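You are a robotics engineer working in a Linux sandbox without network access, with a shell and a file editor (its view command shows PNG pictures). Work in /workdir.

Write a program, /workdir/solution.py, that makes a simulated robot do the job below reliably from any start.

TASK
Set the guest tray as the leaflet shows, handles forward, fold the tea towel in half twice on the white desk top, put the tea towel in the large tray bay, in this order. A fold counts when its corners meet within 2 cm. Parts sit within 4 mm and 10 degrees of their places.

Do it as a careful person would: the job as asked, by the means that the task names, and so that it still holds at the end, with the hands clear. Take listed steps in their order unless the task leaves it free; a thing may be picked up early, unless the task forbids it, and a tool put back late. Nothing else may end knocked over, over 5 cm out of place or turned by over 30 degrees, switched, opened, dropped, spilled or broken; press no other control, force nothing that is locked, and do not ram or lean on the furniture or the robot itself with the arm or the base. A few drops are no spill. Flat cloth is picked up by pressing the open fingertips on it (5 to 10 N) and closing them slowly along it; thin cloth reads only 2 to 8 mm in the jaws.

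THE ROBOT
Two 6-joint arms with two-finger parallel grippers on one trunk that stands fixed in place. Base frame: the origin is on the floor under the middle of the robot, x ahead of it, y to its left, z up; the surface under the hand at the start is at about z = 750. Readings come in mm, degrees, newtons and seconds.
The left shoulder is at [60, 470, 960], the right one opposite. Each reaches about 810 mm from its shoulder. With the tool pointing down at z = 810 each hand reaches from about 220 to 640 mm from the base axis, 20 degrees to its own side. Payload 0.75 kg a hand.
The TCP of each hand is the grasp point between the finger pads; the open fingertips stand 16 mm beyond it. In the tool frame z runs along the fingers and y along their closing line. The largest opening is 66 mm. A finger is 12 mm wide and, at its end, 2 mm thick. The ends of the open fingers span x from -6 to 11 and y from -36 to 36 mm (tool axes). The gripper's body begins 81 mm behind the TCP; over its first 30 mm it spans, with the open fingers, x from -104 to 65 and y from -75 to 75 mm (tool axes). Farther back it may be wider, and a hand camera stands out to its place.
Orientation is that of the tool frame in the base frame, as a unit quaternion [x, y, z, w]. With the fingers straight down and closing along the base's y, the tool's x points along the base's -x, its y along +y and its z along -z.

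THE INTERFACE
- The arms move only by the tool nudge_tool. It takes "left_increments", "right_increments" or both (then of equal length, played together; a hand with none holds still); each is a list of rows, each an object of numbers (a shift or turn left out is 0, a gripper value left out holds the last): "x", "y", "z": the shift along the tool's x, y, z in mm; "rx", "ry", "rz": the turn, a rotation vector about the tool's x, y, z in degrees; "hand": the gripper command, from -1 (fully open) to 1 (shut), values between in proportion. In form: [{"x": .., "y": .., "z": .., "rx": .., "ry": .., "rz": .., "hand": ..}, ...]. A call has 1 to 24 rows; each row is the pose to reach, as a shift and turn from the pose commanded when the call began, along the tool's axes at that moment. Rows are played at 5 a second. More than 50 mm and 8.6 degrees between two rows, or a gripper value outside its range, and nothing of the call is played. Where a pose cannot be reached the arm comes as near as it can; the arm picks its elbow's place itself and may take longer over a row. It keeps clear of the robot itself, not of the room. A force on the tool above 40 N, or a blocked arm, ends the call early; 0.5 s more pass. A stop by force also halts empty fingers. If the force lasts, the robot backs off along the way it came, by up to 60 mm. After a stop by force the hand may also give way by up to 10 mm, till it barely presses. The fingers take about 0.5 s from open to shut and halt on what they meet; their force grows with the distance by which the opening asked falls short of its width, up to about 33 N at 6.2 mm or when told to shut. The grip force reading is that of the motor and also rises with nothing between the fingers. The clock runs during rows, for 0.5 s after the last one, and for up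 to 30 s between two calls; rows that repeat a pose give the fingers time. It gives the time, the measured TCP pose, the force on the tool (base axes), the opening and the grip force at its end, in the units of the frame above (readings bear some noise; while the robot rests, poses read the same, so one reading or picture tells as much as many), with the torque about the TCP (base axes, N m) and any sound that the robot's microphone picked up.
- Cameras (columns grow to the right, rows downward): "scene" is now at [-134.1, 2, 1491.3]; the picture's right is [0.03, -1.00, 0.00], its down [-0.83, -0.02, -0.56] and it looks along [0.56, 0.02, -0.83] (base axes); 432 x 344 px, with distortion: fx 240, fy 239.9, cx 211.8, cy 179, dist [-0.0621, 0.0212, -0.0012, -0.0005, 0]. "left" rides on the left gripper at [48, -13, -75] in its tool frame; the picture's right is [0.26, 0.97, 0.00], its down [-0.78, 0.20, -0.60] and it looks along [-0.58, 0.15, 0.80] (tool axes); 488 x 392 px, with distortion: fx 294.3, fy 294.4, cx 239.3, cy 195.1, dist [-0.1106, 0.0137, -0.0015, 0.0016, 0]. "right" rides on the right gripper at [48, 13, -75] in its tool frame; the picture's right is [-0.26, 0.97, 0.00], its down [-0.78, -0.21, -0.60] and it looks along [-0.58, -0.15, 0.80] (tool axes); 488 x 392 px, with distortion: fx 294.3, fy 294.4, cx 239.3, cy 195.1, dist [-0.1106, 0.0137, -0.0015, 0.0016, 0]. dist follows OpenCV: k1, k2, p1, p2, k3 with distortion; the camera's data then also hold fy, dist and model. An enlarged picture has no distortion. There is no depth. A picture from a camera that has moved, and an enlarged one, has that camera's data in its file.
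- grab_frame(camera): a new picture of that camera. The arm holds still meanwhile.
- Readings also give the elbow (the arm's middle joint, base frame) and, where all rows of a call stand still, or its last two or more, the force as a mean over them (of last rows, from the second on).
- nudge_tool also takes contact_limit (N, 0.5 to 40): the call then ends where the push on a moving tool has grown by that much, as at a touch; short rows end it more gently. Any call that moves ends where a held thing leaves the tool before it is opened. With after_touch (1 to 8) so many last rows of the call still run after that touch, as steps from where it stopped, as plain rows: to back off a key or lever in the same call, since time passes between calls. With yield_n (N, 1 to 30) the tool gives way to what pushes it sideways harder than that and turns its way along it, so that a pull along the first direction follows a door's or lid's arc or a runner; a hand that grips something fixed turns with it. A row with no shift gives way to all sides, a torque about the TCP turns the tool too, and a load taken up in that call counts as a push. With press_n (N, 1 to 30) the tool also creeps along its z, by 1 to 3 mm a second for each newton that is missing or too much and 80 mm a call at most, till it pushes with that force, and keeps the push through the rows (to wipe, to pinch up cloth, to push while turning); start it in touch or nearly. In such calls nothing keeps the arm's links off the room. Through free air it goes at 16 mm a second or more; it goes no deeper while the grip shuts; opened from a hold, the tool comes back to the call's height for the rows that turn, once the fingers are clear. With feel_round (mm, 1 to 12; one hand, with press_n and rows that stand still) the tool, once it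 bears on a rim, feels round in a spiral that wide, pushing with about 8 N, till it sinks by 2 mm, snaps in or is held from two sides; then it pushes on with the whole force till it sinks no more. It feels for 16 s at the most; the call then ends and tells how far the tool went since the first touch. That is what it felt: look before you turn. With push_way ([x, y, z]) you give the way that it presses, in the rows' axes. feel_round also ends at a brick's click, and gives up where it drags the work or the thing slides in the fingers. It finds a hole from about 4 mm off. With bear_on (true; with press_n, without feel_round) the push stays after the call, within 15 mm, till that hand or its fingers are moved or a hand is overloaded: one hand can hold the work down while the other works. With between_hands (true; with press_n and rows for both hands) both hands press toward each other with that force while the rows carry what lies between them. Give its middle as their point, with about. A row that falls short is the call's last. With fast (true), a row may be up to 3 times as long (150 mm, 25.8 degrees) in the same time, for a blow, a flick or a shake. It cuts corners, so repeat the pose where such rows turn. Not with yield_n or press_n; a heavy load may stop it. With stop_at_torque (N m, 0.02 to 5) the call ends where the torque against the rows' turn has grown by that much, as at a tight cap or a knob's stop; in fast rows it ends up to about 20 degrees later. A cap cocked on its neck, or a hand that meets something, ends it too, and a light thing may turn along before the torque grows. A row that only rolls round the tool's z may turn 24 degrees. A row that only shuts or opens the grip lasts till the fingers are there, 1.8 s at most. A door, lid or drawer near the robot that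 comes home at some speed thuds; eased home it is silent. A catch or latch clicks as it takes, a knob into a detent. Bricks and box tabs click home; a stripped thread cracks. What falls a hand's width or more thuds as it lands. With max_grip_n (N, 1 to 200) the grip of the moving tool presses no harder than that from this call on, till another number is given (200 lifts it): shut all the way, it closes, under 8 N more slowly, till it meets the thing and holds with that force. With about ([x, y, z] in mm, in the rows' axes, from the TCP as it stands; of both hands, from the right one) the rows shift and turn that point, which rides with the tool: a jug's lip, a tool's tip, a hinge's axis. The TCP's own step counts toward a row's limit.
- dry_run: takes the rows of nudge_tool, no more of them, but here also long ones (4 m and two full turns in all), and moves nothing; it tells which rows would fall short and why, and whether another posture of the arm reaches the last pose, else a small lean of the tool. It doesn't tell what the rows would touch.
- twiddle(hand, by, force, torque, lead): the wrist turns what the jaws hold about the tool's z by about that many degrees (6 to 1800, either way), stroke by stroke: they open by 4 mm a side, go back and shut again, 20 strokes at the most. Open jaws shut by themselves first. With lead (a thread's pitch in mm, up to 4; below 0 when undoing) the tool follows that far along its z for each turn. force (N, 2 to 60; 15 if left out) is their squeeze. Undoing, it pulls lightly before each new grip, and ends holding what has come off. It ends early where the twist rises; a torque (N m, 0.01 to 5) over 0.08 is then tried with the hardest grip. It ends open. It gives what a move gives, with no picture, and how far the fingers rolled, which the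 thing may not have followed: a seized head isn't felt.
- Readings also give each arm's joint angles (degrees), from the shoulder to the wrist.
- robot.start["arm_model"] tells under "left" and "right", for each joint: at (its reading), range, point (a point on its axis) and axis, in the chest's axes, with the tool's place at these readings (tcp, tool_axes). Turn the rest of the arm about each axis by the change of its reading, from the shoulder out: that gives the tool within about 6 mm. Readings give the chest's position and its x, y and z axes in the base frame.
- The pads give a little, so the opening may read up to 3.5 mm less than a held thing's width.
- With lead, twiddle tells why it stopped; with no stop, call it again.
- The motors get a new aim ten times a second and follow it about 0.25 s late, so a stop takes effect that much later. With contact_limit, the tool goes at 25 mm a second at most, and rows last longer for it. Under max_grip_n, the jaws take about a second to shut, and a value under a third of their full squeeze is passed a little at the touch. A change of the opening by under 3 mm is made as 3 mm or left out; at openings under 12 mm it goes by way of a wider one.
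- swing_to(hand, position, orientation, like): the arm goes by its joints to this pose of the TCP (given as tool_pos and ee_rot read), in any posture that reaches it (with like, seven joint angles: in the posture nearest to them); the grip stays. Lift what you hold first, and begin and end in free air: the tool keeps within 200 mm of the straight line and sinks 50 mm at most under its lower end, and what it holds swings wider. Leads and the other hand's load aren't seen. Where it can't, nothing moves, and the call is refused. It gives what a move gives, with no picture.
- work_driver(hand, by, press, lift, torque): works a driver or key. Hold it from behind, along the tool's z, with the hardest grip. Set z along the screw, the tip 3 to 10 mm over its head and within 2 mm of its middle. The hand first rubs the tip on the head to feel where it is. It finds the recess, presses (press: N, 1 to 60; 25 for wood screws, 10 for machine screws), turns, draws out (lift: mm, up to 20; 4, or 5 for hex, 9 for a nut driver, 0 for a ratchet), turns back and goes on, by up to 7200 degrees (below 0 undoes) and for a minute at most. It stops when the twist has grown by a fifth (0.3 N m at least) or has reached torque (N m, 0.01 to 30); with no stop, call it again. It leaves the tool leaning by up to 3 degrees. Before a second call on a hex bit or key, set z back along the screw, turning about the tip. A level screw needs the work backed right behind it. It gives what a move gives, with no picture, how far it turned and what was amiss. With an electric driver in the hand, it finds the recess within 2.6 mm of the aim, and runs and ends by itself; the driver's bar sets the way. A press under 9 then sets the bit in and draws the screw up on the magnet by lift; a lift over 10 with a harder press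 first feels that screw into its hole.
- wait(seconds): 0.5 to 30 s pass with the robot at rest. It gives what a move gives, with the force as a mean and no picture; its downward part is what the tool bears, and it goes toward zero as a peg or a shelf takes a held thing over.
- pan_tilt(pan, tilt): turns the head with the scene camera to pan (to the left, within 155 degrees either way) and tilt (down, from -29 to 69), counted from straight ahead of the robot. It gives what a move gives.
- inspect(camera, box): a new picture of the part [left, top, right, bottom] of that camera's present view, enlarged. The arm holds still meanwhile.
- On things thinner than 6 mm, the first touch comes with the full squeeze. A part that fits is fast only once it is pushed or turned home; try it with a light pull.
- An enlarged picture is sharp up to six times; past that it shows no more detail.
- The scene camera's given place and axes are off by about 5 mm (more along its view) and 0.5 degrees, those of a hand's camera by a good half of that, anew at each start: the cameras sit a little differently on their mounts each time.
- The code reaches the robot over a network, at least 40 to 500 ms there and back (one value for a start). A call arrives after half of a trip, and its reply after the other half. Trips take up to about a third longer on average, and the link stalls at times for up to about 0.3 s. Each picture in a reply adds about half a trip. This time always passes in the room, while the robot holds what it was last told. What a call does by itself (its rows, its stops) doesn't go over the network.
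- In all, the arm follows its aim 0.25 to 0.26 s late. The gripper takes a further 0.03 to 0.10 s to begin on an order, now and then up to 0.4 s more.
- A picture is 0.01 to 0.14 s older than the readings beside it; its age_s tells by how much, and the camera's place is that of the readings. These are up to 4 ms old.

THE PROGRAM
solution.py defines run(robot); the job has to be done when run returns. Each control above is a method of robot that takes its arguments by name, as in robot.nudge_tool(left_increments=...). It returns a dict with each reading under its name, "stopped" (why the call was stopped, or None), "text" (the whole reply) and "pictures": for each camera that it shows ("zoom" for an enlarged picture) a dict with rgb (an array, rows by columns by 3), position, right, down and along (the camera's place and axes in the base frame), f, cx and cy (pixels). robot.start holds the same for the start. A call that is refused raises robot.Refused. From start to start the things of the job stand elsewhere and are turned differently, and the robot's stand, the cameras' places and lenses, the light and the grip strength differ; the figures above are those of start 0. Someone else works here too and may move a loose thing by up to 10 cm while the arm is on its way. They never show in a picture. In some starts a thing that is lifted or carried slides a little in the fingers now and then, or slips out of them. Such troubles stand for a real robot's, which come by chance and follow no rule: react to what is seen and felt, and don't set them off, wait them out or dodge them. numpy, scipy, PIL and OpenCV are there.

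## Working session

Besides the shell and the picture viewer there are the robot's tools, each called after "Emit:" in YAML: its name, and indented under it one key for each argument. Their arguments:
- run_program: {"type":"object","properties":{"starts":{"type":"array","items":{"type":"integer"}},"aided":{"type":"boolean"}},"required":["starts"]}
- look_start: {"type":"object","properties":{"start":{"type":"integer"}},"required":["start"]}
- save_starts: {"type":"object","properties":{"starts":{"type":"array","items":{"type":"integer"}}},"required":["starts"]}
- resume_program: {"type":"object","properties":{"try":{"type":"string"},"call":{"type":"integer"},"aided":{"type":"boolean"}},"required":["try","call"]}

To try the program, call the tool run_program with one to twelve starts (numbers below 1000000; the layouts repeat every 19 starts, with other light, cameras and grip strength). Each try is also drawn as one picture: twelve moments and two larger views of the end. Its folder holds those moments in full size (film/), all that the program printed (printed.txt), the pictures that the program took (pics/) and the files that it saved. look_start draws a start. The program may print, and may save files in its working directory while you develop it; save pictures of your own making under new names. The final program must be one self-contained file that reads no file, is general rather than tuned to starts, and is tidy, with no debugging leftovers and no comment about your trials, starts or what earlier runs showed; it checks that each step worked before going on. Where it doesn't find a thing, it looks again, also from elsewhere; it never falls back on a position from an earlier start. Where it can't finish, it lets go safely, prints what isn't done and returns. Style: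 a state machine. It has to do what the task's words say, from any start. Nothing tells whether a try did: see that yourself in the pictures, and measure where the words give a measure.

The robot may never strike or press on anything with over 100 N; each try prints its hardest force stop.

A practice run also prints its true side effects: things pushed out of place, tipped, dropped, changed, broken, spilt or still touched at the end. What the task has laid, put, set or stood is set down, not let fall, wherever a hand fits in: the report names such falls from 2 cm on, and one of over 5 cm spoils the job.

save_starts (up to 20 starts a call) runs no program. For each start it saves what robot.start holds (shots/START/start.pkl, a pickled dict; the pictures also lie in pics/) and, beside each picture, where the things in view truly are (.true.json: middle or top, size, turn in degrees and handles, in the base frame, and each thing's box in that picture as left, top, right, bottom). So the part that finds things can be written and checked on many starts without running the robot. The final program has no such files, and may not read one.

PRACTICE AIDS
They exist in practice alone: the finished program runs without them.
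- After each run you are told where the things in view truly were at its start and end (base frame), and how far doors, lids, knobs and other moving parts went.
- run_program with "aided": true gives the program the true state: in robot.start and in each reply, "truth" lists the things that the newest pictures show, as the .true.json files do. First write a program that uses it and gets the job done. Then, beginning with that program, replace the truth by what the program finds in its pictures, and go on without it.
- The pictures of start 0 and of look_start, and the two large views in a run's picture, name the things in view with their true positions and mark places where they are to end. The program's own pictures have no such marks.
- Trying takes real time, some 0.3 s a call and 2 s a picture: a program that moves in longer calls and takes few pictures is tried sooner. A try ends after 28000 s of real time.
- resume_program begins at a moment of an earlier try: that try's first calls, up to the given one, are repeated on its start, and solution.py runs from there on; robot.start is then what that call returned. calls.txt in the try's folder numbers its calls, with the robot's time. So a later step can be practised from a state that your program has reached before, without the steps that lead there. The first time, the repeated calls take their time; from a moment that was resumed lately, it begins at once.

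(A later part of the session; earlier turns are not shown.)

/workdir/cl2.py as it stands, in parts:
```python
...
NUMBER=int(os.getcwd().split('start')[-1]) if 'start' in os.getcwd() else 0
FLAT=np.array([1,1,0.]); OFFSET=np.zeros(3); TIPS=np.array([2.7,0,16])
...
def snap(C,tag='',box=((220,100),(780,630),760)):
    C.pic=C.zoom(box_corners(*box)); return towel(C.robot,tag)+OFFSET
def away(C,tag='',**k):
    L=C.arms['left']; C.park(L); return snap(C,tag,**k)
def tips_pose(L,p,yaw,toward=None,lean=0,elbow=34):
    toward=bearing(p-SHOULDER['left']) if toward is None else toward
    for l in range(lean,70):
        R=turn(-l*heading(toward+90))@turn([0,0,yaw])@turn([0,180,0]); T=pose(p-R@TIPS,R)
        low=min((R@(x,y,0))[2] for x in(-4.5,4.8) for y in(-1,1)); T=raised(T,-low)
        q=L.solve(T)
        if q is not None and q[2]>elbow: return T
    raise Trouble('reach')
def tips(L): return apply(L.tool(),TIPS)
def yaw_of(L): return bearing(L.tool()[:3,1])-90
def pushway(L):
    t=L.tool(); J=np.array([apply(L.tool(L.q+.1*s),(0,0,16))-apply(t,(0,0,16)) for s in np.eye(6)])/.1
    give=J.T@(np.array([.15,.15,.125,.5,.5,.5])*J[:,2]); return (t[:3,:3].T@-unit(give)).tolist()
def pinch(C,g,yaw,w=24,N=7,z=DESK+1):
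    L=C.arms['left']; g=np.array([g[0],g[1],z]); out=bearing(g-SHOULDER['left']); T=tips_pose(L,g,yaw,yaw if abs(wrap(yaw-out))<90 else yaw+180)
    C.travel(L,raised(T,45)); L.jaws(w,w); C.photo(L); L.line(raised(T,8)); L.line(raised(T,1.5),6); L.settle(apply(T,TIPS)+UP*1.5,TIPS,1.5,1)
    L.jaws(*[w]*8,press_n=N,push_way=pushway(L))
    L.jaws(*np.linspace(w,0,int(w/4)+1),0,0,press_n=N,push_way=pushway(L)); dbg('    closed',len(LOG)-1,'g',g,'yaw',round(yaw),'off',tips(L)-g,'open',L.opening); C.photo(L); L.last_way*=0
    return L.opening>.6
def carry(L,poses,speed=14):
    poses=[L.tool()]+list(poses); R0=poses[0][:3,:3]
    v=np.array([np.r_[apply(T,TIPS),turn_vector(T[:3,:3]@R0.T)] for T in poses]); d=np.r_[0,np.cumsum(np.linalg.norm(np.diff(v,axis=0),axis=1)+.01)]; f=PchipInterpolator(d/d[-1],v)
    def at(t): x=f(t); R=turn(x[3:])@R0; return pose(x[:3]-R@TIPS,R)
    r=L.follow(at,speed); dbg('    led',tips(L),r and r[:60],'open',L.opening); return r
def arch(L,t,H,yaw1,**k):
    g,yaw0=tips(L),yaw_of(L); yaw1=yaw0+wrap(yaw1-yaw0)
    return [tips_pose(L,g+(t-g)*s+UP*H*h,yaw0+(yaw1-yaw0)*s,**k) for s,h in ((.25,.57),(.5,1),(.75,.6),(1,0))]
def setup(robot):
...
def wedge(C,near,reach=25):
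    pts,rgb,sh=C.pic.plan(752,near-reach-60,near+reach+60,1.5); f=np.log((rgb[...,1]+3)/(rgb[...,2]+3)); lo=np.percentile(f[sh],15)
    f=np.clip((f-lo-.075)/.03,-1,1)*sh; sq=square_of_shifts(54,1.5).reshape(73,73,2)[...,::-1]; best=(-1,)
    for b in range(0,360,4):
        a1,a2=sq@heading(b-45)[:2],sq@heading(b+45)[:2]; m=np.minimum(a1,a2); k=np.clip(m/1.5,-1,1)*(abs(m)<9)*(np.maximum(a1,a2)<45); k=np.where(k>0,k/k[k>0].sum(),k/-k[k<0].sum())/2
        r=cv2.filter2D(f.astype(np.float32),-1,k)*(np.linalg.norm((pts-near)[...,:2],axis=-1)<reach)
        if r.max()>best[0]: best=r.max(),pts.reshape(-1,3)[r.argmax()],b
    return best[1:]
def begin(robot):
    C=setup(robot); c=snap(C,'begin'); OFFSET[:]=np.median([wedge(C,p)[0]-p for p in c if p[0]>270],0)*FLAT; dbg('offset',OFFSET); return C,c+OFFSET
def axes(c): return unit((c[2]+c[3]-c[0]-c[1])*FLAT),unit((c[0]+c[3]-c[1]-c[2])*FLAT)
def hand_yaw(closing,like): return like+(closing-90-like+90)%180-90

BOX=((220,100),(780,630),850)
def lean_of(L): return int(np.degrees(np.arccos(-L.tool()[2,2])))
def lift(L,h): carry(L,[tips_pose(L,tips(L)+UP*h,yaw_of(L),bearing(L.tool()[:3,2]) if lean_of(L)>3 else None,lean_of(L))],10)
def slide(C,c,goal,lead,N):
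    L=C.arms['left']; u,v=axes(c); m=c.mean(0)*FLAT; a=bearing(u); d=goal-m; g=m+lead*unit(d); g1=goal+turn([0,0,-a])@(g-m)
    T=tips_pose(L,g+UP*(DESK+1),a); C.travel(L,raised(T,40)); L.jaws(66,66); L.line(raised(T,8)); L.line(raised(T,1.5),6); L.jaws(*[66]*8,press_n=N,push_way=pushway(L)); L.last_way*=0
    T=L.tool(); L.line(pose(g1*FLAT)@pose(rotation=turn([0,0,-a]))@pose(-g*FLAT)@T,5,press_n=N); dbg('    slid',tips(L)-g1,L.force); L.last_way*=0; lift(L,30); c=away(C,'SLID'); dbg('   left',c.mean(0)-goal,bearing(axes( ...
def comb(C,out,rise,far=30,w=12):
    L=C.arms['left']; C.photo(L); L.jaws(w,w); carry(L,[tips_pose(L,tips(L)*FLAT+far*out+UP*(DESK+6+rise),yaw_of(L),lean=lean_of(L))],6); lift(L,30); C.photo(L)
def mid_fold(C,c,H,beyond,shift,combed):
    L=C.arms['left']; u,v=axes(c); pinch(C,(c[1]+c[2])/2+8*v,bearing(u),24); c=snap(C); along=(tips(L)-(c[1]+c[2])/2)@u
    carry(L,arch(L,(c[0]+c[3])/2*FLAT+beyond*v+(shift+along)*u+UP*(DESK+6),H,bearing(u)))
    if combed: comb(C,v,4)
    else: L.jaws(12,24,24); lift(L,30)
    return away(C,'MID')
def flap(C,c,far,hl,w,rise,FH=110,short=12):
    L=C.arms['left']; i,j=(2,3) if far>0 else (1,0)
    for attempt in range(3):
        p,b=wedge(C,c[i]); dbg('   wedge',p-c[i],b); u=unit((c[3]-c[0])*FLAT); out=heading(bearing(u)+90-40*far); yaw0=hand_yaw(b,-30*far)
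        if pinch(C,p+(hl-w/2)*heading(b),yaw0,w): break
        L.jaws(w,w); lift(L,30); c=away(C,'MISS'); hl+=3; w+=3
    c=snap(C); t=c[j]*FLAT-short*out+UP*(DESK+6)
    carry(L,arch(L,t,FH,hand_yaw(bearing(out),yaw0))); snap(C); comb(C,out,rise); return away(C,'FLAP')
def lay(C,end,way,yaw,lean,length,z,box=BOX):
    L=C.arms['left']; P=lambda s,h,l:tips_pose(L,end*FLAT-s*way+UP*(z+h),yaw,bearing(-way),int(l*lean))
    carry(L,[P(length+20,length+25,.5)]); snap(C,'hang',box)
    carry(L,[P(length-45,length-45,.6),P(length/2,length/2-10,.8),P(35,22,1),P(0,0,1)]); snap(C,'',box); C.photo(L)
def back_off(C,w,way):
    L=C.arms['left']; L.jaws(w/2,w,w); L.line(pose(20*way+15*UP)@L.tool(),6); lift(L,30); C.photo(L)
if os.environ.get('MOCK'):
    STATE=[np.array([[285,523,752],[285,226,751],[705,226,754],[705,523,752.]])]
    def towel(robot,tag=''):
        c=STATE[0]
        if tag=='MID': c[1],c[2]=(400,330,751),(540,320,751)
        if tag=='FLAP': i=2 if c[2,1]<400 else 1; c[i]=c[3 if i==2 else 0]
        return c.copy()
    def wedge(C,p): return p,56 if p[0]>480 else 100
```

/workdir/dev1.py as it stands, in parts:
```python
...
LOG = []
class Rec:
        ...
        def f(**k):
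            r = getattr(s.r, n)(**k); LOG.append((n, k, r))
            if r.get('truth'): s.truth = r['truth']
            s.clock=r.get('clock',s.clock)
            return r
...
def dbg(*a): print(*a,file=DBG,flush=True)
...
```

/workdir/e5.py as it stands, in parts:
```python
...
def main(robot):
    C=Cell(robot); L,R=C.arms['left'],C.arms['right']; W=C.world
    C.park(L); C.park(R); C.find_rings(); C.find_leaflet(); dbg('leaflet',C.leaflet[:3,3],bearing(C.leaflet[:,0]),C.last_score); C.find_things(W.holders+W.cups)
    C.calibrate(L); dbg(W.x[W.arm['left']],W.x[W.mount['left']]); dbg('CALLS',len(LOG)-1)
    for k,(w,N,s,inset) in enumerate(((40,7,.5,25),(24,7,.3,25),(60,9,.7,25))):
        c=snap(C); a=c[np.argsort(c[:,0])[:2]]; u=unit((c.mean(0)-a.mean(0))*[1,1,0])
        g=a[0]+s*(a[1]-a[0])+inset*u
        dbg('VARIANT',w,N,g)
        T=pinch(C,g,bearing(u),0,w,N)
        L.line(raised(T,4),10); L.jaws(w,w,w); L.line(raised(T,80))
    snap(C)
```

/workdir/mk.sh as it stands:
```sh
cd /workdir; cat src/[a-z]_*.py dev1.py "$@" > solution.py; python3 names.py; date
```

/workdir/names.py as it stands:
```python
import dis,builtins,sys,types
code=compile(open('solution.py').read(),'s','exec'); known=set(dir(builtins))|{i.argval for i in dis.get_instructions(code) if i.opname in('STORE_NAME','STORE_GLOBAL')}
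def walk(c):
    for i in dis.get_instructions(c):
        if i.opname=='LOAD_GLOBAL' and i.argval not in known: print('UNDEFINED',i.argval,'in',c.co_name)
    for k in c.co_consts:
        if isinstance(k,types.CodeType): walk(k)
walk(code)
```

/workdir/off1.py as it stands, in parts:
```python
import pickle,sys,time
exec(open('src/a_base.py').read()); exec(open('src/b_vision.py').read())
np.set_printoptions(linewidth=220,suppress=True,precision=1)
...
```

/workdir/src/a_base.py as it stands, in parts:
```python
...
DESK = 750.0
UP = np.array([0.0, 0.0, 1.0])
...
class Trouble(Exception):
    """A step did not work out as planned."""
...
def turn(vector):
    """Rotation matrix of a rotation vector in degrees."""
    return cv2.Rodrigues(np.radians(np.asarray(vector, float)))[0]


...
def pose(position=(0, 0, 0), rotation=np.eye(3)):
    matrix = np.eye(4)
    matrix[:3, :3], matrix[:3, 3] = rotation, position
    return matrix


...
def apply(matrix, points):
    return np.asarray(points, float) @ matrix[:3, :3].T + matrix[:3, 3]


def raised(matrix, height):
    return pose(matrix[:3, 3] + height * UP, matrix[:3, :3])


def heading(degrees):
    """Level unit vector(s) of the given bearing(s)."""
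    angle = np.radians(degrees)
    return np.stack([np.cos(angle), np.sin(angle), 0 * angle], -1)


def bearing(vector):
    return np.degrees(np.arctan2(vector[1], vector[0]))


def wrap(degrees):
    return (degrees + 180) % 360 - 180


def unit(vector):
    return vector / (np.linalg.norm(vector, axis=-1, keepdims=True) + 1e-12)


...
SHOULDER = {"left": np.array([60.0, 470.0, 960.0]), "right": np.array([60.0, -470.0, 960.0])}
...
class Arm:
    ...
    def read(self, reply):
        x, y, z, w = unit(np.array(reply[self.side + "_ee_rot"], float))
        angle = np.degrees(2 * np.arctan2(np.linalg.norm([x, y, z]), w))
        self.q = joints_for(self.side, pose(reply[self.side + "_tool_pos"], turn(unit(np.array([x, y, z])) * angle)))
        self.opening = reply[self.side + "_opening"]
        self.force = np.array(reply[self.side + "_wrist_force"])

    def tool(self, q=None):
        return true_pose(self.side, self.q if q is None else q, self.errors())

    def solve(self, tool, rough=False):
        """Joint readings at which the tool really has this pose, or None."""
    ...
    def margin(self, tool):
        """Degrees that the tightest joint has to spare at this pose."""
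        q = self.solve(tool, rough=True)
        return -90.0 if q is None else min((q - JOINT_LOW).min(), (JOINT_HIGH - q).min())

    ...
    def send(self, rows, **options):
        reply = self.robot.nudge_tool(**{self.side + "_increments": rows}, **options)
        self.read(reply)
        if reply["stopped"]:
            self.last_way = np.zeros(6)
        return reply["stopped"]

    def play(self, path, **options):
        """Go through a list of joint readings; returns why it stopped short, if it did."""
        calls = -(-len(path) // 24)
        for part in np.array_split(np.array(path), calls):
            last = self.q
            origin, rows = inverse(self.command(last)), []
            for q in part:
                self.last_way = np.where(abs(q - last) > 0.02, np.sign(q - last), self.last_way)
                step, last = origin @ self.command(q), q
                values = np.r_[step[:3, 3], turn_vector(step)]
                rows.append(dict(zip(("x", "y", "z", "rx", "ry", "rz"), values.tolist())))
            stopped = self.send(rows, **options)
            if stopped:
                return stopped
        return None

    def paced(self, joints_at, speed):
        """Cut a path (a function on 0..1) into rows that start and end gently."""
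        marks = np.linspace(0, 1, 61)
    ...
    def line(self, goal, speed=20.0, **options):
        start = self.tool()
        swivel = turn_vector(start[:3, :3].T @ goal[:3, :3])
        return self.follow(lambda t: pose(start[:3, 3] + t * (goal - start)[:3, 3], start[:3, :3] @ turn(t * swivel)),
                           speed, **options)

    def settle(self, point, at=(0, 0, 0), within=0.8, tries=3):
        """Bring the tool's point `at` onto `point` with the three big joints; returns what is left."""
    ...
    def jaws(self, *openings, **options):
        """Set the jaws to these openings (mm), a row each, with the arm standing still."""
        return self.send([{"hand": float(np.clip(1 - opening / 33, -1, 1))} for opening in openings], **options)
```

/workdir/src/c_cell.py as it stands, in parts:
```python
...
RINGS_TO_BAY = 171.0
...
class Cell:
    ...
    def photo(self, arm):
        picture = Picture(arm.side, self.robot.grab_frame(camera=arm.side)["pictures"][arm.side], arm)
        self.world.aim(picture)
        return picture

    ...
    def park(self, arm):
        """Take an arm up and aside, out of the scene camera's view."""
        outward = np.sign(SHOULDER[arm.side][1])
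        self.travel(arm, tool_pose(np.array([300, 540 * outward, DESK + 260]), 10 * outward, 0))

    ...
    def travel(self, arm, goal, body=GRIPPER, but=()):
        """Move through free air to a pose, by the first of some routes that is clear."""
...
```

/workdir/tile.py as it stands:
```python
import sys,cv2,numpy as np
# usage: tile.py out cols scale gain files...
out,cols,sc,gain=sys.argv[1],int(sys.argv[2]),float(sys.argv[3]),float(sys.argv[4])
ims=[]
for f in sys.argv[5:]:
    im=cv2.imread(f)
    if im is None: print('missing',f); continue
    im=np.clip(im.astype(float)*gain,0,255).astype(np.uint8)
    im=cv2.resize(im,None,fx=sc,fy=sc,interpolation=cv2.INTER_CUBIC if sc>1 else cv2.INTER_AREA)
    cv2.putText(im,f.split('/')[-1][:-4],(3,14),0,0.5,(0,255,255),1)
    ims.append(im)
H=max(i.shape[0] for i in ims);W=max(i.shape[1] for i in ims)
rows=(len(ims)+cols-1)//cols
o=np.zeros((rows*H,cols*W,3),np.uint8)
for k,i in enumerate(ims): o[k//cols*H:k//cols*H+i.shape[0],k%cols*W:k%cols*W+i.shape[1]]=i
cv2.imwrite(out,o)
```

View /workdir/v/a.png

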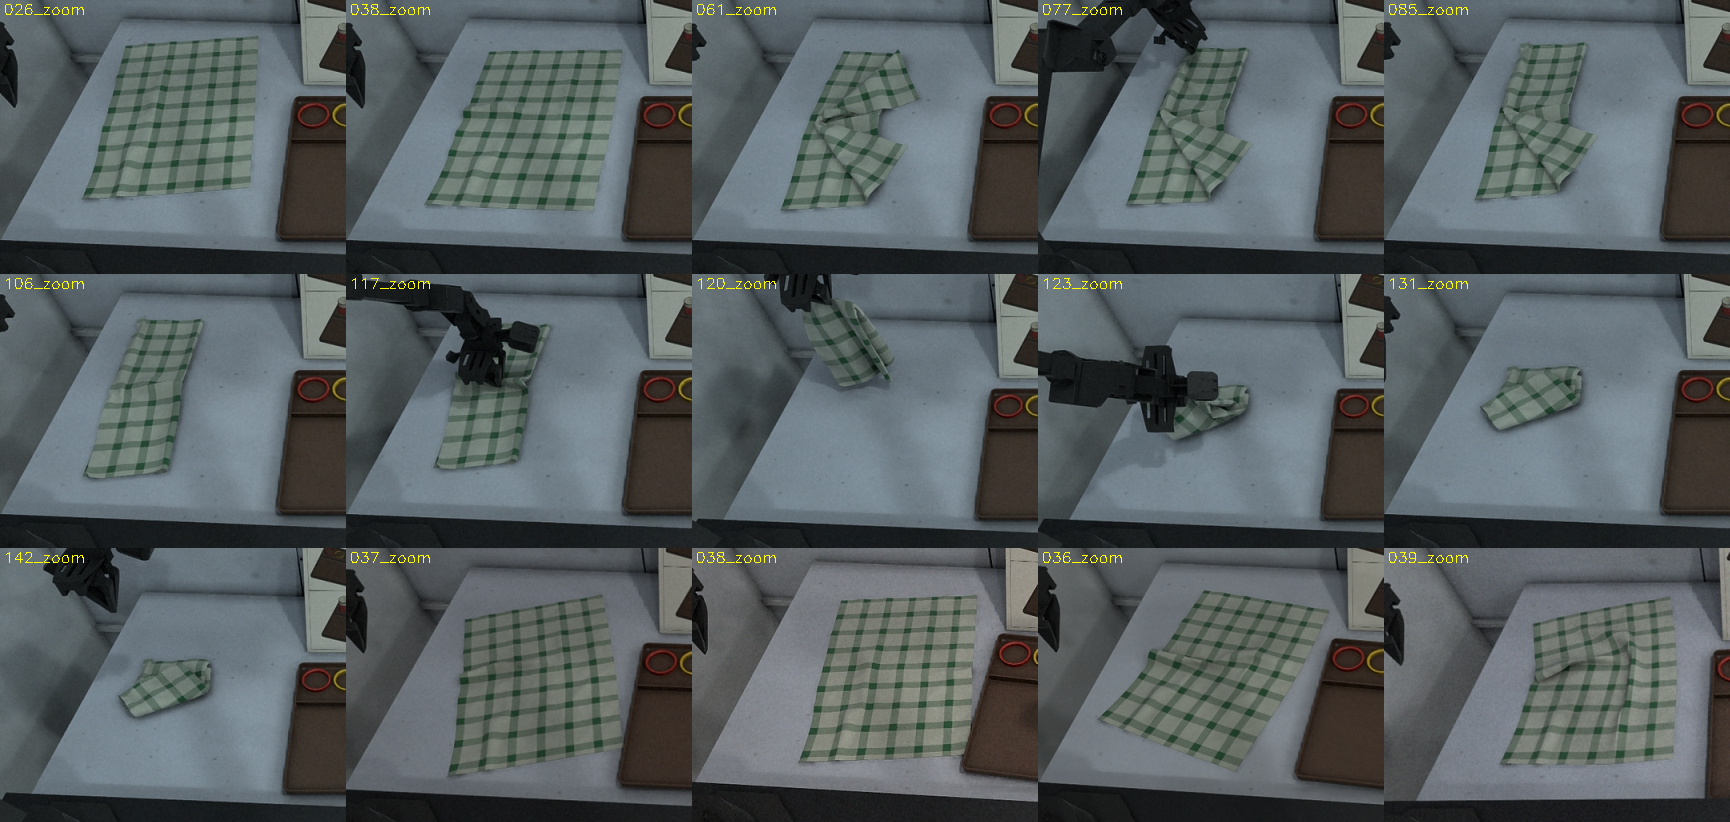

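```bash
cd /workdir && cat > cmp2.py <<'E'
import sys,re,glob,numpy as np,ast
for d in sorted(glob.glob(f'runs/{sys.argv[1]}_*'),key=lambda s:int(s.split('start')[1])):
    out=[d.split('start')[1]]; on=0; f=lambda v:'(%d,%d,%d)'%tuple(v); g=lambda v:'(%d,%d)'%tuple(v[:2]); off=0
    for l in open(d+'/dbg.txt'):
        if l.startswith('offset'): off=np.array(l.split('[')[1].split(']')[0].split(),float)
        m=re.match(r'  towel (\w*) (\d+) (\[\[.*\]\]) (\S+) (\S+)',l)
        if m:
            c=np.array(ast.literal_eval(m[3]))
            if m[1]=='MID': c0=c; on=1; out.append('c3'+g(c[3])+' len%d'%np.linalg.norm(c[3]-c[0])+' c2'+g(c[2]-c[3])); continue
            if on and c[2,1]>c[3,1]-90: out.append('| drag'+g(c[3]-c0[3])+g(c[0]-c0[0])+' e'+f(c[2]-c[3]))
            if m[1]=='FLAP': break
        if on and l.startswith('    led') and on<3: on+=1; out.append('tips'+f(np.array(l.split('[')[1].split(']')[0].split(),float)-off-c0[3]))
    print(*out)
E
python3 cmp2.py 015; echo; python3 cmp2.py 013;  python3 cmp2.py 014 | tail -4
```

```text
437 c3(642,568) len415 c2(-113,-226) tips(-102,-194,18) tips(-92,-167,4)
439 c3(708,506) len416 c2(-154,-208) tips(-12,-12,2) | drag(9,7)(9,4) e(-20,-21,1) tips(11,4,4) | drag(23,32)(30,11) e(-13,-15,12)
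440 c3(698,492) len415 c2(-181,-127) tips(-14,-20,4) | drag(22,-4)(21,4) e(-32,-17,1) tips(7,-3,6) | drag(34,20)(37,3) e(-26,-34,4)
442 c3(677,507) len415 c2(-145,-223) tips(-3,-16,4) | drag(3,9)(5,2) e(-6,-24,1) tips(12,9,9) | drag(3,7)(5,2) e(2,-17,12)
444 c3(715,507) len385 c2(-181,-140) tips(-12,-9,2) | drag(16,4)(8,4) e(-28,-14,10) tips(12,6,5) | drag(32,24)(28,7) e(-14,2,5)
446 c3(622,532) len361 c2(-110,-201) tips(-90,-147,47) tips(-76,-122,3)
448 c3(692,527) len414 c2(-138,-202) tips(-9,-12,3) | drag(13,6)(10,5) e(-23,-17,10) tips(3,15,7) | drag(20,29)(21,4) e(-10,6,11)
449 c3(675,555) len409 c2(-119,-217) tips(-6,-15,4) | drag(16,4)(7,7) e(-25,-18,2) tips(12,4,5) | drag(23,32)(25,18) e(-14,-9,11)
451 c3(722,509) len416 c2(-190,-130) tips(-10,-14,4) | drag(18,8)(17,5) e(-29,-22,4) tips(15,0,7) | drag(38,27)(39,4) e(-22,-51,12)
452 c3(700,507) len414 c2(-152,-206) tips(-4,-18,7) | drag(5,3)(12,6) e(-8,-22,2) tips(14,6,9) | drag(22,22)(27,7) e(-1,-15,13)
453 c3(679,550) len416 c2(-153,-171) tips(-8,-10,4) | drag(21,10)(19,10) e(-31,-19,11) tips(11,6,6) | drag(30,35)(37,15) e(-14,-50,9)
454 c3(706,500) len415 c2(-174,-186) tips(-10,-12,2) | drag(19,4)(17,8) e(-29,-19,12) tips(11,8,4) | drag(34,25)(35,12) e(-12,-10,9)

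20 c3(729,490) len416 c2(-164,-189) tips(-83,-95,81) tips(-6,-8,4) | drag(12,11)(17,5) e(-9,-24,4) | drag(13,9)(17,5) e(-4,-18,14)
39 c3(730,490) len416 c2(-168,-191) tips(-86,-96,101) tips(-6,-9,4) | drag(8,8)(13,5) e(-7,-24,3) | drag(9,10)(13,5) e(1,-15,12)
58 c3(729,490) len415 c2(-170,-182) tips(-86,-92,121) tips(-5,-10,4) | drag(13,10)(14,3) e(-21,-27,0) | drag(11,5)(14,3) e(-13,-20,20)
77 c3(730,487) len416 c2(-171,-186) tips(-88,-93,81) tips(-6,-7,4) | drag(7,10)(12,4) e(-11,-21,14) | drag(10,12)(13,4) e(4,-11,7)
96 c3(729,493) len415 c2(-169,-184) tips(-86,-92,101) tips(-5,-8,4)
115 c3(731,486) len416 c2(-173,-188) tips(-88,-94,121) tips(-6,-7,4) | drag(12,4)(14,6) e(-15,-21,16) | drag(13,3)(14,7) e(4,-6,5)
134 c3(726,481) len416 c2(-167,-172) tips(-86,-86,101) | drag(0,0)(0,0) e(-88,-85,93) tips(-6,-7,4) | drag(6,0)(8,5) e(-12,-11,16) | drag(4,-2)(9,5) e(7,-3,10)
153 c3(730,482) len416 c2(-189,-177) tips(-95,-89,101)
362 c3(731,496) len416 c2(-173,-185) tips(-4,-13,5) | drag(24,9)(23,11) e(-36,-24,-1)
381 c3(730,493) len416 c2(-174,-171) tips(-7,-9,4) | drag(17,12)(18,7) e(-24,-22,0)
400 c3(730,498) len416 c2(-173,-182) tips(-7,-14,4) | drag(23,6)(23,11) e(-36,-20,-1) | drag(22,7)(24,11) e(-23,-16,23)
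419 c3(729,493) len416 c2(-175,-164) tips(-5,-7,4) | drag(21,11)(20,6) e(-25,-18,3)
```

```bash
cd /workdir && for n in 437 446; do grep -v learn runs/015_start$n/dbg.txt | grep -A4 'towel MID' | sed 's/\]\] .*near.*//' | cut -c1-150; done; f(){ ls runs/015_start$1/pics/*.png | sed -n "$2"; }; python3 tile.py v/a.png 5 0.7 1.3 $(f 437 '22,24p;26p;27p') $(f 446 '22,24p;26,27p') $(f 442 '22,24p;27,28p')
```

```text
  towel MID 45 [[242, 457, 752], [429, 300, 751], [529, 342, 754], [642, 568, 752
   wedge [-2.5  0.5 -2. ] 76
    closed 53 g [529.7 358.2 751. ] yaw -14 off [ 6.7 -2.9  2.4] open 2.0
  towel  55 [[242, 457, 752], [429, 299, 751], [541, 350, 750], [643, 567, 752
    led [539.8 379.  770.4] stopped in row 4 (left hand): the held thing left the tool;  open 0.2
  towel MID 48 [[265, 473, 752], [430, 307, 751], [512, 331, 757], [622, 532, 752
   wedge [-2.5  5.  -5. ] 52
    closed 56 g [520.7 342.9 751. ] yaw -38 off [ 1.5 -1.9  2.9] open 1.4
  towel  58 [[265, 473, 752], [430, 307, 751], [517, 338, 750], [622, 531, 752
    led [537.  383.4 799.9] stopped in row 7 (left hand): the held thing left the tool;  open 0.0
```

View /workdir/v/a.png

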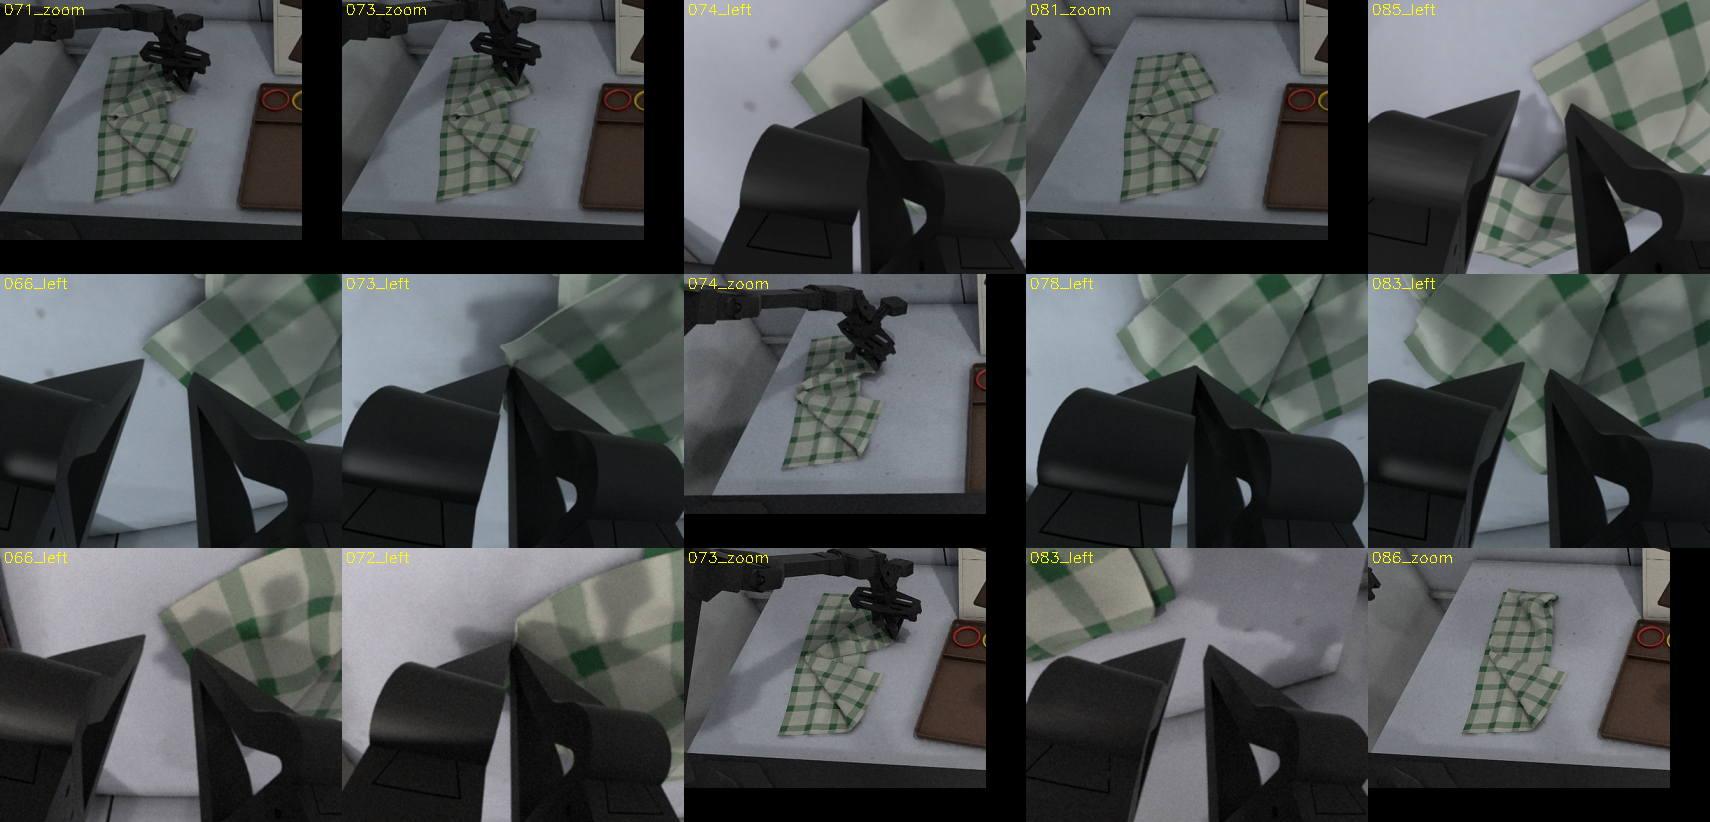

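```bash
cd /workdir && python3 cmp.py 013 | sed 's/o[0-9.]* //g'; for n in 20 39 77 96 115 134; do grep -v learn runs/013_start$n/dbg.txt | tail -9 | grep -e led -e towel | tail -3 | sed 's/\]\] .*near.*//' | cut -c1-110; done; python3 tile.py v/a.png 6 0.85 1.3 $(for k in 2 1; do for n in 20 39 77 96 115 134; do ls runs/013_start$n/pics/*zoom.png | tail -$k | head -1; done; done)
```

```text
20 100 80 0 30 150 72 | far(-4,-18,14) drag(13,9,0) near(13,-12,7) SECOND 1-0(17,-3,17) 2-3(-7,-11,11) 3-0(52,17,-5) max 54 top 788
39 100 100 1 44 150 72 | far(1,-15,12) drag(9,10,0) near(10,-9,12) SECOND 1-0(34,3,-3) 2-3(1,-6,4) 3-0(35,13,-31) max 48 top 787
58 100 120 0 60 150 72 | far(-13,-20,20) drag(11,5,0) near(10,-19,7) SECOND 1-0(12,-11,10) 2-3(-8,-6,16) 3-0(55,-1,-7) max 55 top 781
77 120 80 1 30 200 72 | far(4,-11,7) drag(10,12,0) near(9,-9,11) SECOND 1-0(54,9,10) 2-3(-1,-4,2) 3-0(51,14,-15) max 55 top 778
96 120 100 0 44 200 72 | far(-169,-186,2) drag(0,-2,0) near(7,-19,8) SECOND 1-0(16,-17,10) 2-3(-145,-202,1) 3-0(140,92,-12) max 248 top 785
115 120 120 1 60 200 72 | far(4,-6,5) drag(13,3,0) near(8,-13,11) SECOND 1-0(0,-3,9) 2-3(1,-3,1) 3-0(44,3,-7) max 47 top 785
134 140 100 0 44 180 30 | far(7,-3,10) drag(4,-2,-1) near(18,-5,13) SECOND 1-0(17,-2,13) 2-3(2,6,9) 3-0(51,-13,-7) max 53 top 777
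153 140 100 1 44 110 72 | STOP
    led [638.7 428.8 759. ] None open 2.9 F [-9.   0.8  4.6]
  towel  94 [[600, 480, 756], [613, 472, 774], [652, 489, 765], [660, 501, 752
  towel SECOND 101 [[608, 484, 757], [625, 481, 774], [653, 490, 763], [660, 501, 752
    led [625.8 425.2 759. ] None open 3.2 F [-8.2  1.2  3.9]
  towel  97 [[585, 476, 756], [608, 487, 780], [646, 490, 763], [650, 499, 752
  towel SECOND 104 [[615, 486, 782], [649, 489, 779], [651, 493, 755], [650, 499, 751
    led [640.1 420.6 759. ] None open 2.7 F [-8.   0.1  3.7]
  towel  96 [[600, 486, 757], [626, 493, 775], [654, 493, 757], [655, 498, 752
  towel SECOND 103 [[605, 484, 766], [659, 493, 776], [655, 494, 753], [656, 498, 751
    led [541.3 342.4 759. ] None open 2.8 F [-5.8  1.5  2. ]
  towel  95 [[502, 410, 762], [522, 399, 776], [495, 306, 752], [639, 508, 752
  towel SECOND 102 [[499, 416, 764], [515, 399, 774], [494, 306, 753], [639, 508, 752
    led [603.4 420.8 759. ] None open 2.9 F [-7.6  0.5  2.9]
  towel  98 [[574, 492, 758], [573, 485, 766], [619, 492, 753], [618, 495, 751
  towel SECOND 105 [[574, 492, 758], [574, 489, 767], [619, 492, 752], [618, 495, 751
    led [625.3 483.7 759. ] None open 4.4 F [-7.9  0.1  1.4]
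  towel  95 [[597, 511, 757], [615, 506, 773], [649, 508, 762], [647, 503, 751
  towel SECOND 102 [[596, 516, 758], [613, 514, 771], [649, 509, 760], [647, 503, 751
```

View /workdir/v/a.png

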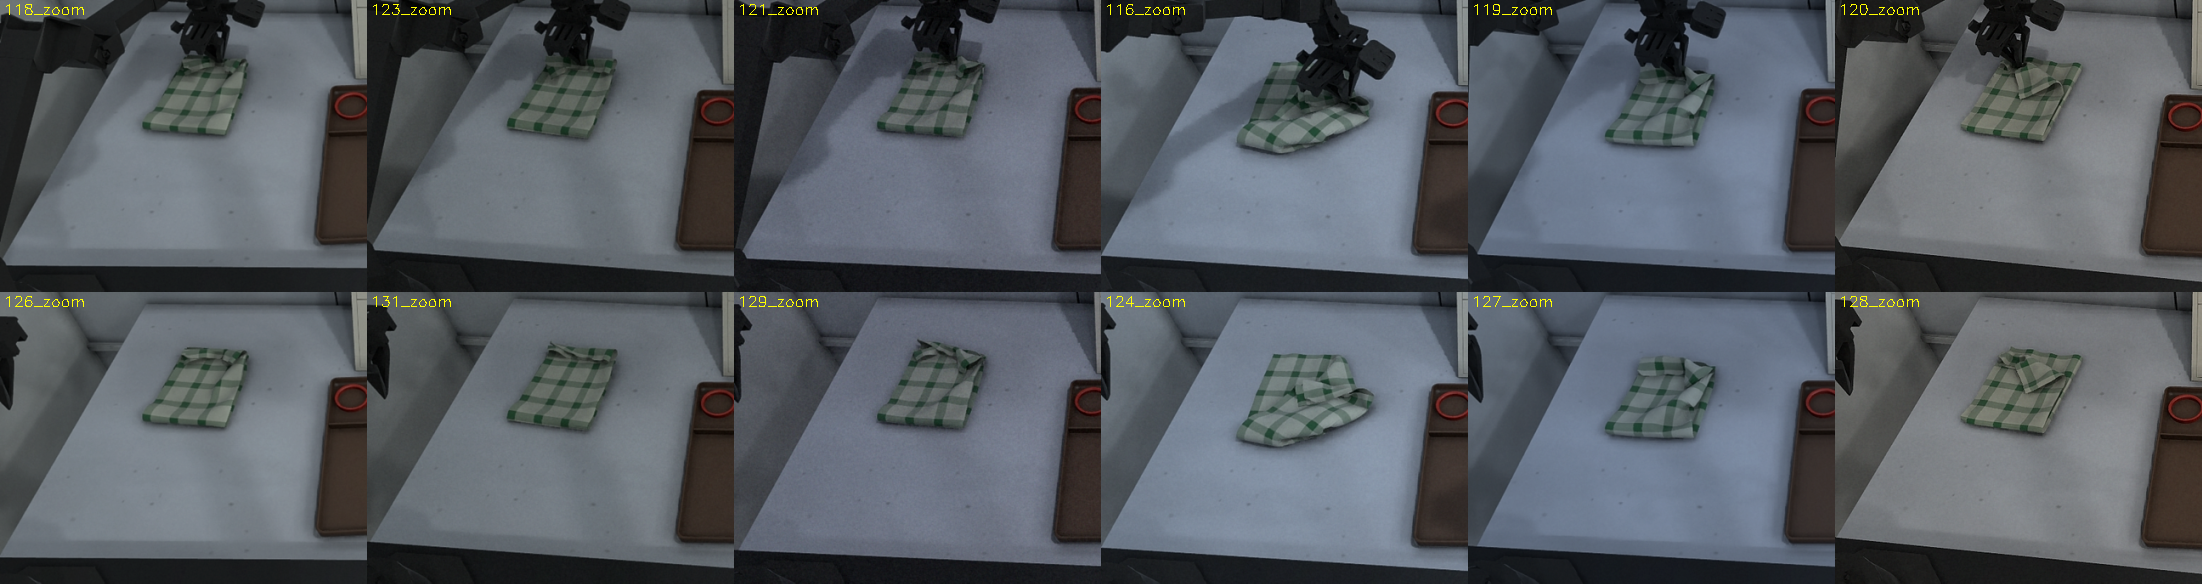

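```bash
cd /workdir && python3 - <<'E'
s=open('src/a_base.py').read()
s=s.replace('''            stopped = self.send(rows, **options)
            if stopped:
                return stopped
        return None
''','''            stopped = self.send(rows, **options)
            if stopped:
                return stopped
            if abs(self.q - last).max() > 12:
                return "the hand fell short of its aim"
        return None
''')
open('src/a_base.py','w').write(s)
s=open('cl2.py').read()
s=s[:s.index('def lean_of')]
a=s.index('def tips_pose'); b=s.index('def tips(L)')
s=s[:a]+'''def tips_pose(L,p,yaw,tilt=np.zeros(3),toward=None,elbow=34):
    toward=bearing(p-SHOULDER['left']) if toward is None else toward
    for l in range(0,60):
        R=turn(-l*heading(toward+90))@turn(np.cross(tilt,UP))@turn([0,0,yaw])@turn([0,180,0]); T=pose(p-R@TIPS,R)
        low=min((R@(x,y,0))[2] for x in(-4.5,4.8) for y in(-1,1)); T=raised(T,-low)
        q=L.solve(T)
        if q is not None and q[2]>elbow:
            if L.margin(T)<0: raise Trouble(f'limit {q}')
            return T
    raise Trouble('reach')
'''+s[b:]
a=s.index('def pinch'); b=s.index('def carry')
s=s[:a]+'''def flat_pose(L,g,yaw): return tips_pose(L,g,yaw,toward=yaw if abs(wrap(yaw-bearing(g-SHOULDER['left'])))<90 else yaw+180)
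def pinch(C,g,yaw,w=24,N=7,z=DESK+1):
    L=C.arms['left']; g=np.array([g[0],g[1],z]); T=flat_pose(L,g,yaw)
    C.travel(L,raised(T,35)); L.jaws(w,w); L.line(raised(T,8)); L.line(raised(T,1.5),6); L.settle(apply(T,TIPS)+UP*1.5,TIPS,1.5,1)
    L.jaws(*[w]*8,press_n=N,push_way=pushway(L))
    L.jaws(*np.linspace(w,0,int(w/4)+1),0,0,press_n=N,push_way=pushway(L)); dbg('    closed',len(LOG)-1,'g',g,'yaw',round(yaw),'off',tips(L)-g,'open',L.opening); C.photo(L); L.last_way*=0
    return L.opening>.6
'''+s[b:]
s=s.replace("def arch(L,t,H,yaw1,**k):","def arch(L,t,H,yaw1,tilt=np.zeros(3)):").replace("yaw0+(yaw1-yaw0)*s,**k)","yaw0+(yaw1-yaw0)*s,tilt*s)")
s=s.replace("    C.park(L)\n    if not","    C.park(L); C.park(R)\n    if not")
s=s.replace("    return best[1:]","    C.score=best[0]; return best[1:]")
s+='''
def lift(L,h):
    T=raised(L.tool(),h); carry(L,[T if L.margin(T)>8 else tips_pose(L,tips(L)+UP*h,yaw_of(L))],10)
def mid_fold(C,c,H,beyond,shift):
    L=C.arms['left']; u,v=axes(c); pinch(C,(c[1]+c[2])/2+8*v,bearing(u),24); c=snap(C); along=(tips(L)-(c[1]+c[2])/2)@u
    carry(L,arch(L,(c[0]+c[3])/2*FLAT+beyond*v+(shift+along)*u+UP*(DESK+8),H,bearing(u))); comb(C,v,11); return away(C,'MID')
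def comb(C,out,z,far=30,w=12,tilt=np.zeros(3)):
    L=C.arms['left']; C.photo(L); L.jaws(w,w); p=tips(L)*FLAT
    carry(L,[tips_pose(L,p+s*far*out+UP*(DESK+z+h),yaw_of(L),tilt) for s,h in ((.4,0),(1,3))],6); lift(L,30); C.photo(L)
def iron(C,p,yaw):
    L=C.arms['left']; L.jaws(0,0); T=tips_pose(L,p*FLAT+UP*(DESK+4),yaw); carry(L,[tips_pose(L,p*FLAT+UP*(DESK+40),yaw)]); carry(L,[T],6); L.jaws(*[0]*10,press_n=4,push_way=pushway(L)); C.photo(L); L.last_way*=0; lift(L,35); C.photo(L)
def flap(C,c,far,hl,edge,pitch,z,ironed,FH=110,short=8):
    L=C.arms['left']; i,j=(2,3) if far>0 else (1,0); w=hl+2
    for attempt in range(3):
        p,b=wedge(C,c[i]); dbg('   wedge',p-c[i],b,C.score); u=unit((c[3]-c[0])*FLAT); out=heading(bearing(u)+90-40*far*(1-edge)); yaw0=hand_yaw(b-45*far*edge,-30*far)
        C.travel(L,raised(flat_pose(L,p+10*heading(b)+22*heading(yaw0+180),yaw0),55)); L.jaws(40,40); C.pic=C.photo(L); p2,b2=wedge(C,p,12); dbg('   hand',p2-c[i],b2,C.score)
        if C.score>.7: p,b=p2,b2
        way=b-45*far*edge; yaw0=hand_yaw(way,yaw0)
        if pinch(C,p+(hl-w/2)*heading(way)+edge*10*heading(way+90*far),yaw0,w):
            c=snap(C); t=c[j]*FLAT-short*out-edge*10*far*u+UP*(DESK+z); tilt=pitch*np.cross(u,UP)
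            if not carry(L,arch(L,t,FH,hand_yaw(bearing(out),yaw0),tilt)): break
        L.jaws(w,w); lift(L,30); c=away(C,'MISS'); hl+=2; w+=2
    snap(C); comb(C,out,11,tilt=tilt); c=away(C,'FLAP')
    if ironed: iron(C,c[i]-4*out,hand_yaw(bearing(out),yaw0)); c=away(C,'FLAP')
    return c
def second(C,c,w2,pitch,shallow,offset=3):
    L=C.arms['left']; u=unit((c[3]-c[0])*FLAT); v=np.cross(UP,u); yaw=bearing(u)-90; g=(c[0]+c[3])/2*FLAT-74*v+offset*u
    pinch(C,g,yaw,w2,z=DESK+3); snap(C); carry(L,[tips_pose(L,g+UP*(DESK+110),yaw),tips_pose(L,g+UP*(DESK+240),yaw)],10); snap(C,'hang',BOX)
    tray=C.tray() if C.leaflet is not None else pose((530,30,755)); way=-tray[:3,1]; end=apply(tray,(-RINGS_TO_BAY+10,180,0))*FLAT; yaw=bearing(way)+90; length=216-w2/2
    P=lambda s,h,l:tips_pose(L,end-s*way+UP*(DESK+9+h),yaw,-way*pitch*l)
    carry(L,[P(length+shallow,length+25,.3)],10); snap(C,'turned',BOX)
    carry(L,[P(length+shallow-25,length+2,.3),P(length-45,length-42,.5)],10); snap(C,'touched',BOX); carry(L,[P(length/2,length/2-8,.8),P(35,22,1),P(0,0,1)],10); snap(C,'laid',BOX); C.photo(L)
    grip=tips(L); L.jaws(10,20,20); L.line(L.tool()@pose((0,0,-45)),8); C.photo(L); return away(C,'SECOND'),grip,way,yaw,tray
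def to_bay(C,grip,way,yaw,tray,inset,w,H):
    L=C.arms['left']; box=((220,-150),(620,460),800); pinch(C,grip-inset*way,yaw,w,z=DESK+6); g=tips(L)*FLAT; snap(C,'held',box)
    end=apply(tray,(-RINGS_TO_BAY,-90,0))*FLAT; P=lambda p,h:tips_pose(L,p+UP*(DESK+h),yaw,toward=bearing(way))
    carry(L,[P(g+8*way,28),P(g+40*way,H),P((g+end)/2,H)],8); snap(C,'half',box); carry(L,[P(end-50*way,H-5),P(end,17)],8); snap(C,'in',box)
    L.jaws(10,20,20); L.line(L.tool()@pose((0,0,-45)),8); C.photo(L); return away(C,'BAY',box=box)
if os.environ.get('MOCK'):
    STATE=[np.array([[315,513,752],[301,219,751],[718,202,754],[727,500,752.]])]
    def towel(robot,tag=''):
        c=STATE[0]
        if tag=='MID': c[1],c[2]=(420,320,751),(560,310,751)
        if tag=='FLAP': i=2 if c[2,1]<400 else 1; c[i]=c[3 if i==2 else 0]
        return c.copy()
    def wedge(C,p,r=0): C.score=1; return p,56 if p[0]>480 else 100
'''
open('cl2.py','w').write(s)
E
cat > e10.py <<'E'
STARTS=[457,476,495,514,533,552,571,590,609,628,647,666]
def main(robot):
    k=STARTS.index(NUMBER); C,c=begin(robot); L=C.arms['left']
    V=[(150,24,0,0,8,0, 44,0,110, 5,36,40),(165,24,0,0,8,0, 44,35,110, 5,36,40),(150,24,0,0,8,1, 32,0,110, 12,44,40),(165,24,0,0,8,1, 32,35,110, 12,44,50),
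       (150,24,0,0,22,0, 44,0,40, 0,30,50),(165,24,0,0,22,0, 44,35,40, 0,30,40),(150,22,1,35,9,0, 56,0,110, 5,36,50),(165,22,1,35,9,0, 56,35,110, 5,36,40),
       (150,17,0,0,8,0, 32,0,40, 5,36,60),(165,17,0,0,8,1, 44,20,80, 5,50,40),(150,22,1,0,8,0, 44,20,110, 15,50,40),(150,24,0,30,9,0, 44,0,110, 5,36,40)][k]
    H,hl,edge,pitch,z,ironed, w2,pitch2,shallow, inset,w3,H3=V
    dbg('VARIANT',*V); c=mid_fold(C,c,H,-20,-3)
    for far in (1,-1): c=flap(C,c,far,hl,edge,pitch,z,ironed)
    c,grip,way,yaw,tray=second(C,c,w2,pitch2,shallow); to_bay(C,grip,way,yaw,tray,inset,w3,H3)
E
sh mk.sh cl2.py e10.py; python3 mock.py 457 476 495 590 666 647 | grep -v real
```

```text
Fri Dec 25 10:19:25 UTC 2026
457 Traceback (most recent call last):
  File "/workdir/solution.py", line 922, in flap
    if not carry(L,arch(L,t,FH,hand_yaw(bearing(out),yaw0),tilt)): break
                   ~~~~^^^^^^^^^^^^^^^^^^^^^^^^^^^^^^^^^^^^^^^^^
  File "/workdir/solution.py", line 882, in arch
    return [tips_pose(L,g+(t-g)*s+UP*H*h,yaw0+(yaw1-yaw0)*s,tilt*s) for s,h in ((.25,.57),(.5,1),(.75,.6),(1,0))]
            ~~~~~~~~~^^^^^^^^^^^^^^^^^^^^^^^^^^^^^^^^^^^^^^^^^^^^^^
  File "/workdir/solution.py", line 860, in tips_pose
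    if L.margin(T)<0: raise Trouble(f'limit {q}')
                      ^^^^^^^^^^^^^^^^^^^^^^^^^^^
<run_path>.Trouble: limit [ 1.9 67.1 34.1  0.1 59.8 43.7]

476 Traceback (most recent call last):
  File "/workdir/solution.py", line 922, in flap
    if not carry(L,arch(L,t,FH,hand_yaw(bearing(out),yaw0),tilt)): break
                   ~~~~^^^^^^^^^^^^^^^^^^^^^^^^^^^^^^^^^^^^^^^^^
  File "/workdir/solution.py", line 882, in arch
    return [tips_pose(L,g+(t-g)*s+UP*H*h,yaw0+(yaw1-yaw0)*s,tilt*s) for s,h in ((.25,.57),(.5,1),(.75,.6),(1,0))]
            ~~~~~~~~~^^^^^^^^^^^^^^^^^^^^^^^^^^^^^^^^^^^^^^^^^^^^^^
  File "/workdir/solution.py", line 860, in tips_pose
    if L.margin(T)<0: raise Trouble(f'limit {q}')
                      ^^^^^^^^^^^^^^^^^^^^^^^^^^^
<run_path>.Trouble: limit [ 1.9 67.1 34.1  0.1 59.8 43.7]

495 Traceback (most recent call last):
  File "/workdir/solution.py", line 922, in flap
    if not carry(L,arch(L,t,FH,hand_yaw(bearing(out),yaw0),tilt)): break
                   ~~~~^^^^^^^^^^^^^^^^^^^^^^^^^^^^^^^^^^^^^^^^^
  File "/workdir/solution.py", line 882, in arch
    return [tips_pose(L,g+(t-g)*s+UP*H*h,yaw0+(yaw1-yaw0)*s,tilt*s) for s,h in ((.25,.57),(.5,1),(.75,.6),(1,0))]
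            ~~~~~~~~~^^^^^^^^^^^^^^^^^^^^^^^^^^^^^^^^^^^^^^^^^^^^^^
  File "/workdir/solution.py", line 860, in tips_pose
    if L.margin(T)<0: raise Trouble(f'limit {q}')
                      ^^^^^^^^^^^^^^^^^^^^^^^^^^^
<run_path>.Trouble: limit [ 1.9 67.1 34.1  0.1 59.8 43.7]

590 Traceback (most recent call last):
  File "/workdir/solution.py", line 922, in flap
    if not carry(L,arch(L,t,FH,hand_yaw(bearing(out),yaw0),tilt)): break
                   ~~~~^^^^^^^^^^^^^^^^^^^^^^^^^^^^^^^^^^^^^^^^^
  File "/workdir/solution.py", line 882, in arch
    return [tips_pose(L,g+(t-g)*s+UP*H*h,yaw0+(yaw1-yaw0)*s,tilt*s) for s,h in ((.25,.57),(.5,1),(.75,.6),(1,0))]
            ~~~~~~~~~^^^^^^^^^^^^^^^^^^^^^^^^^^^^^^^^^^^^^^^^^^^^^^
  File "/workdir/solution.py", line 860, in tips_pose
    if L.margin(T)<0: raise Trouble(f'limit {q}')
                      ^^^^^^^^^^^^^^^^^^^^^^^^^^^
<run_path>.Trouble: limit [ 14.   70.7  35.3 -45.3  63.8  42.5]

666 Traceback (most recent call last):
  File "/workdir/solution.py", line 922, in flap
    if not carry(L,arch(L,t,FH,hand_yaw(bearing(out),yaw0),tilt)): break
                   ~~~~^^^^^^^^^^^^^^^^^^^^^^^^^^^^^^^^^^^^^^^^^
  File "/workdir/solution.py", line 882, in arch
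    return [tips_pose(L,g+(t-g)*s+UP*H*h,yaw0+(yaw1-yaw0)*s,tilt*s) for s,h in ((.25,.57),(.5,1),(.75,.6),(1,0))]
            ~~~~~~~~~^^^^^^^^^^^^^^^^^^^^^^^^^^^^^^^^^^^^^^^^^^^^^^
  File "/workdir/solution.py", line 860, in tips_pose
    if L.margin(T)<0: raise Trouble(f'limit {q}')
                      ^^^^^^^^^^^^^^^^^^^^^^^^^^^
<run_path>.Trouble: limit [ 12.4  69.5  35.4 -39.3  61.8  76.8]

647 Traceback (most recent call last):
  File "/workdir/solution.py", line 922, in flap
    if not carry(L,arch(L,t,FH,hand_yaw(bearing(out),yaw0),tilt)): break
                   ~~~~^^^^^^^^^^^^^^^^^^^^^^^^^^^^^^^^^^^^^^^^^
  File "/workdir/solution.py", line 882, in arch
    return [tips_pose(L,g+(t-g)*s+UP*H*h,yaw0+(yaw1-yaw0)*s,tilt*s) for s,h in ((.25,.57),(.5,1),(.75,.6),(1,0))]
            ~~~~~~~~~^^^^^^^^^^^^^^^^^^^^^^^^^^^^^^^^^^^^^^^^^^^^^^
  File "/workdir/solution.py", line 860, in tips_pose
    if L.margin(T)<0: raise Trouble(f'limit {q}')
                      ^^^^^^^^^^^^^^^^^^^^^^^^^^^
<run_path>.Trouble: limit [ 1.9 66.6 34.8  0.  60.6  3.7]
```

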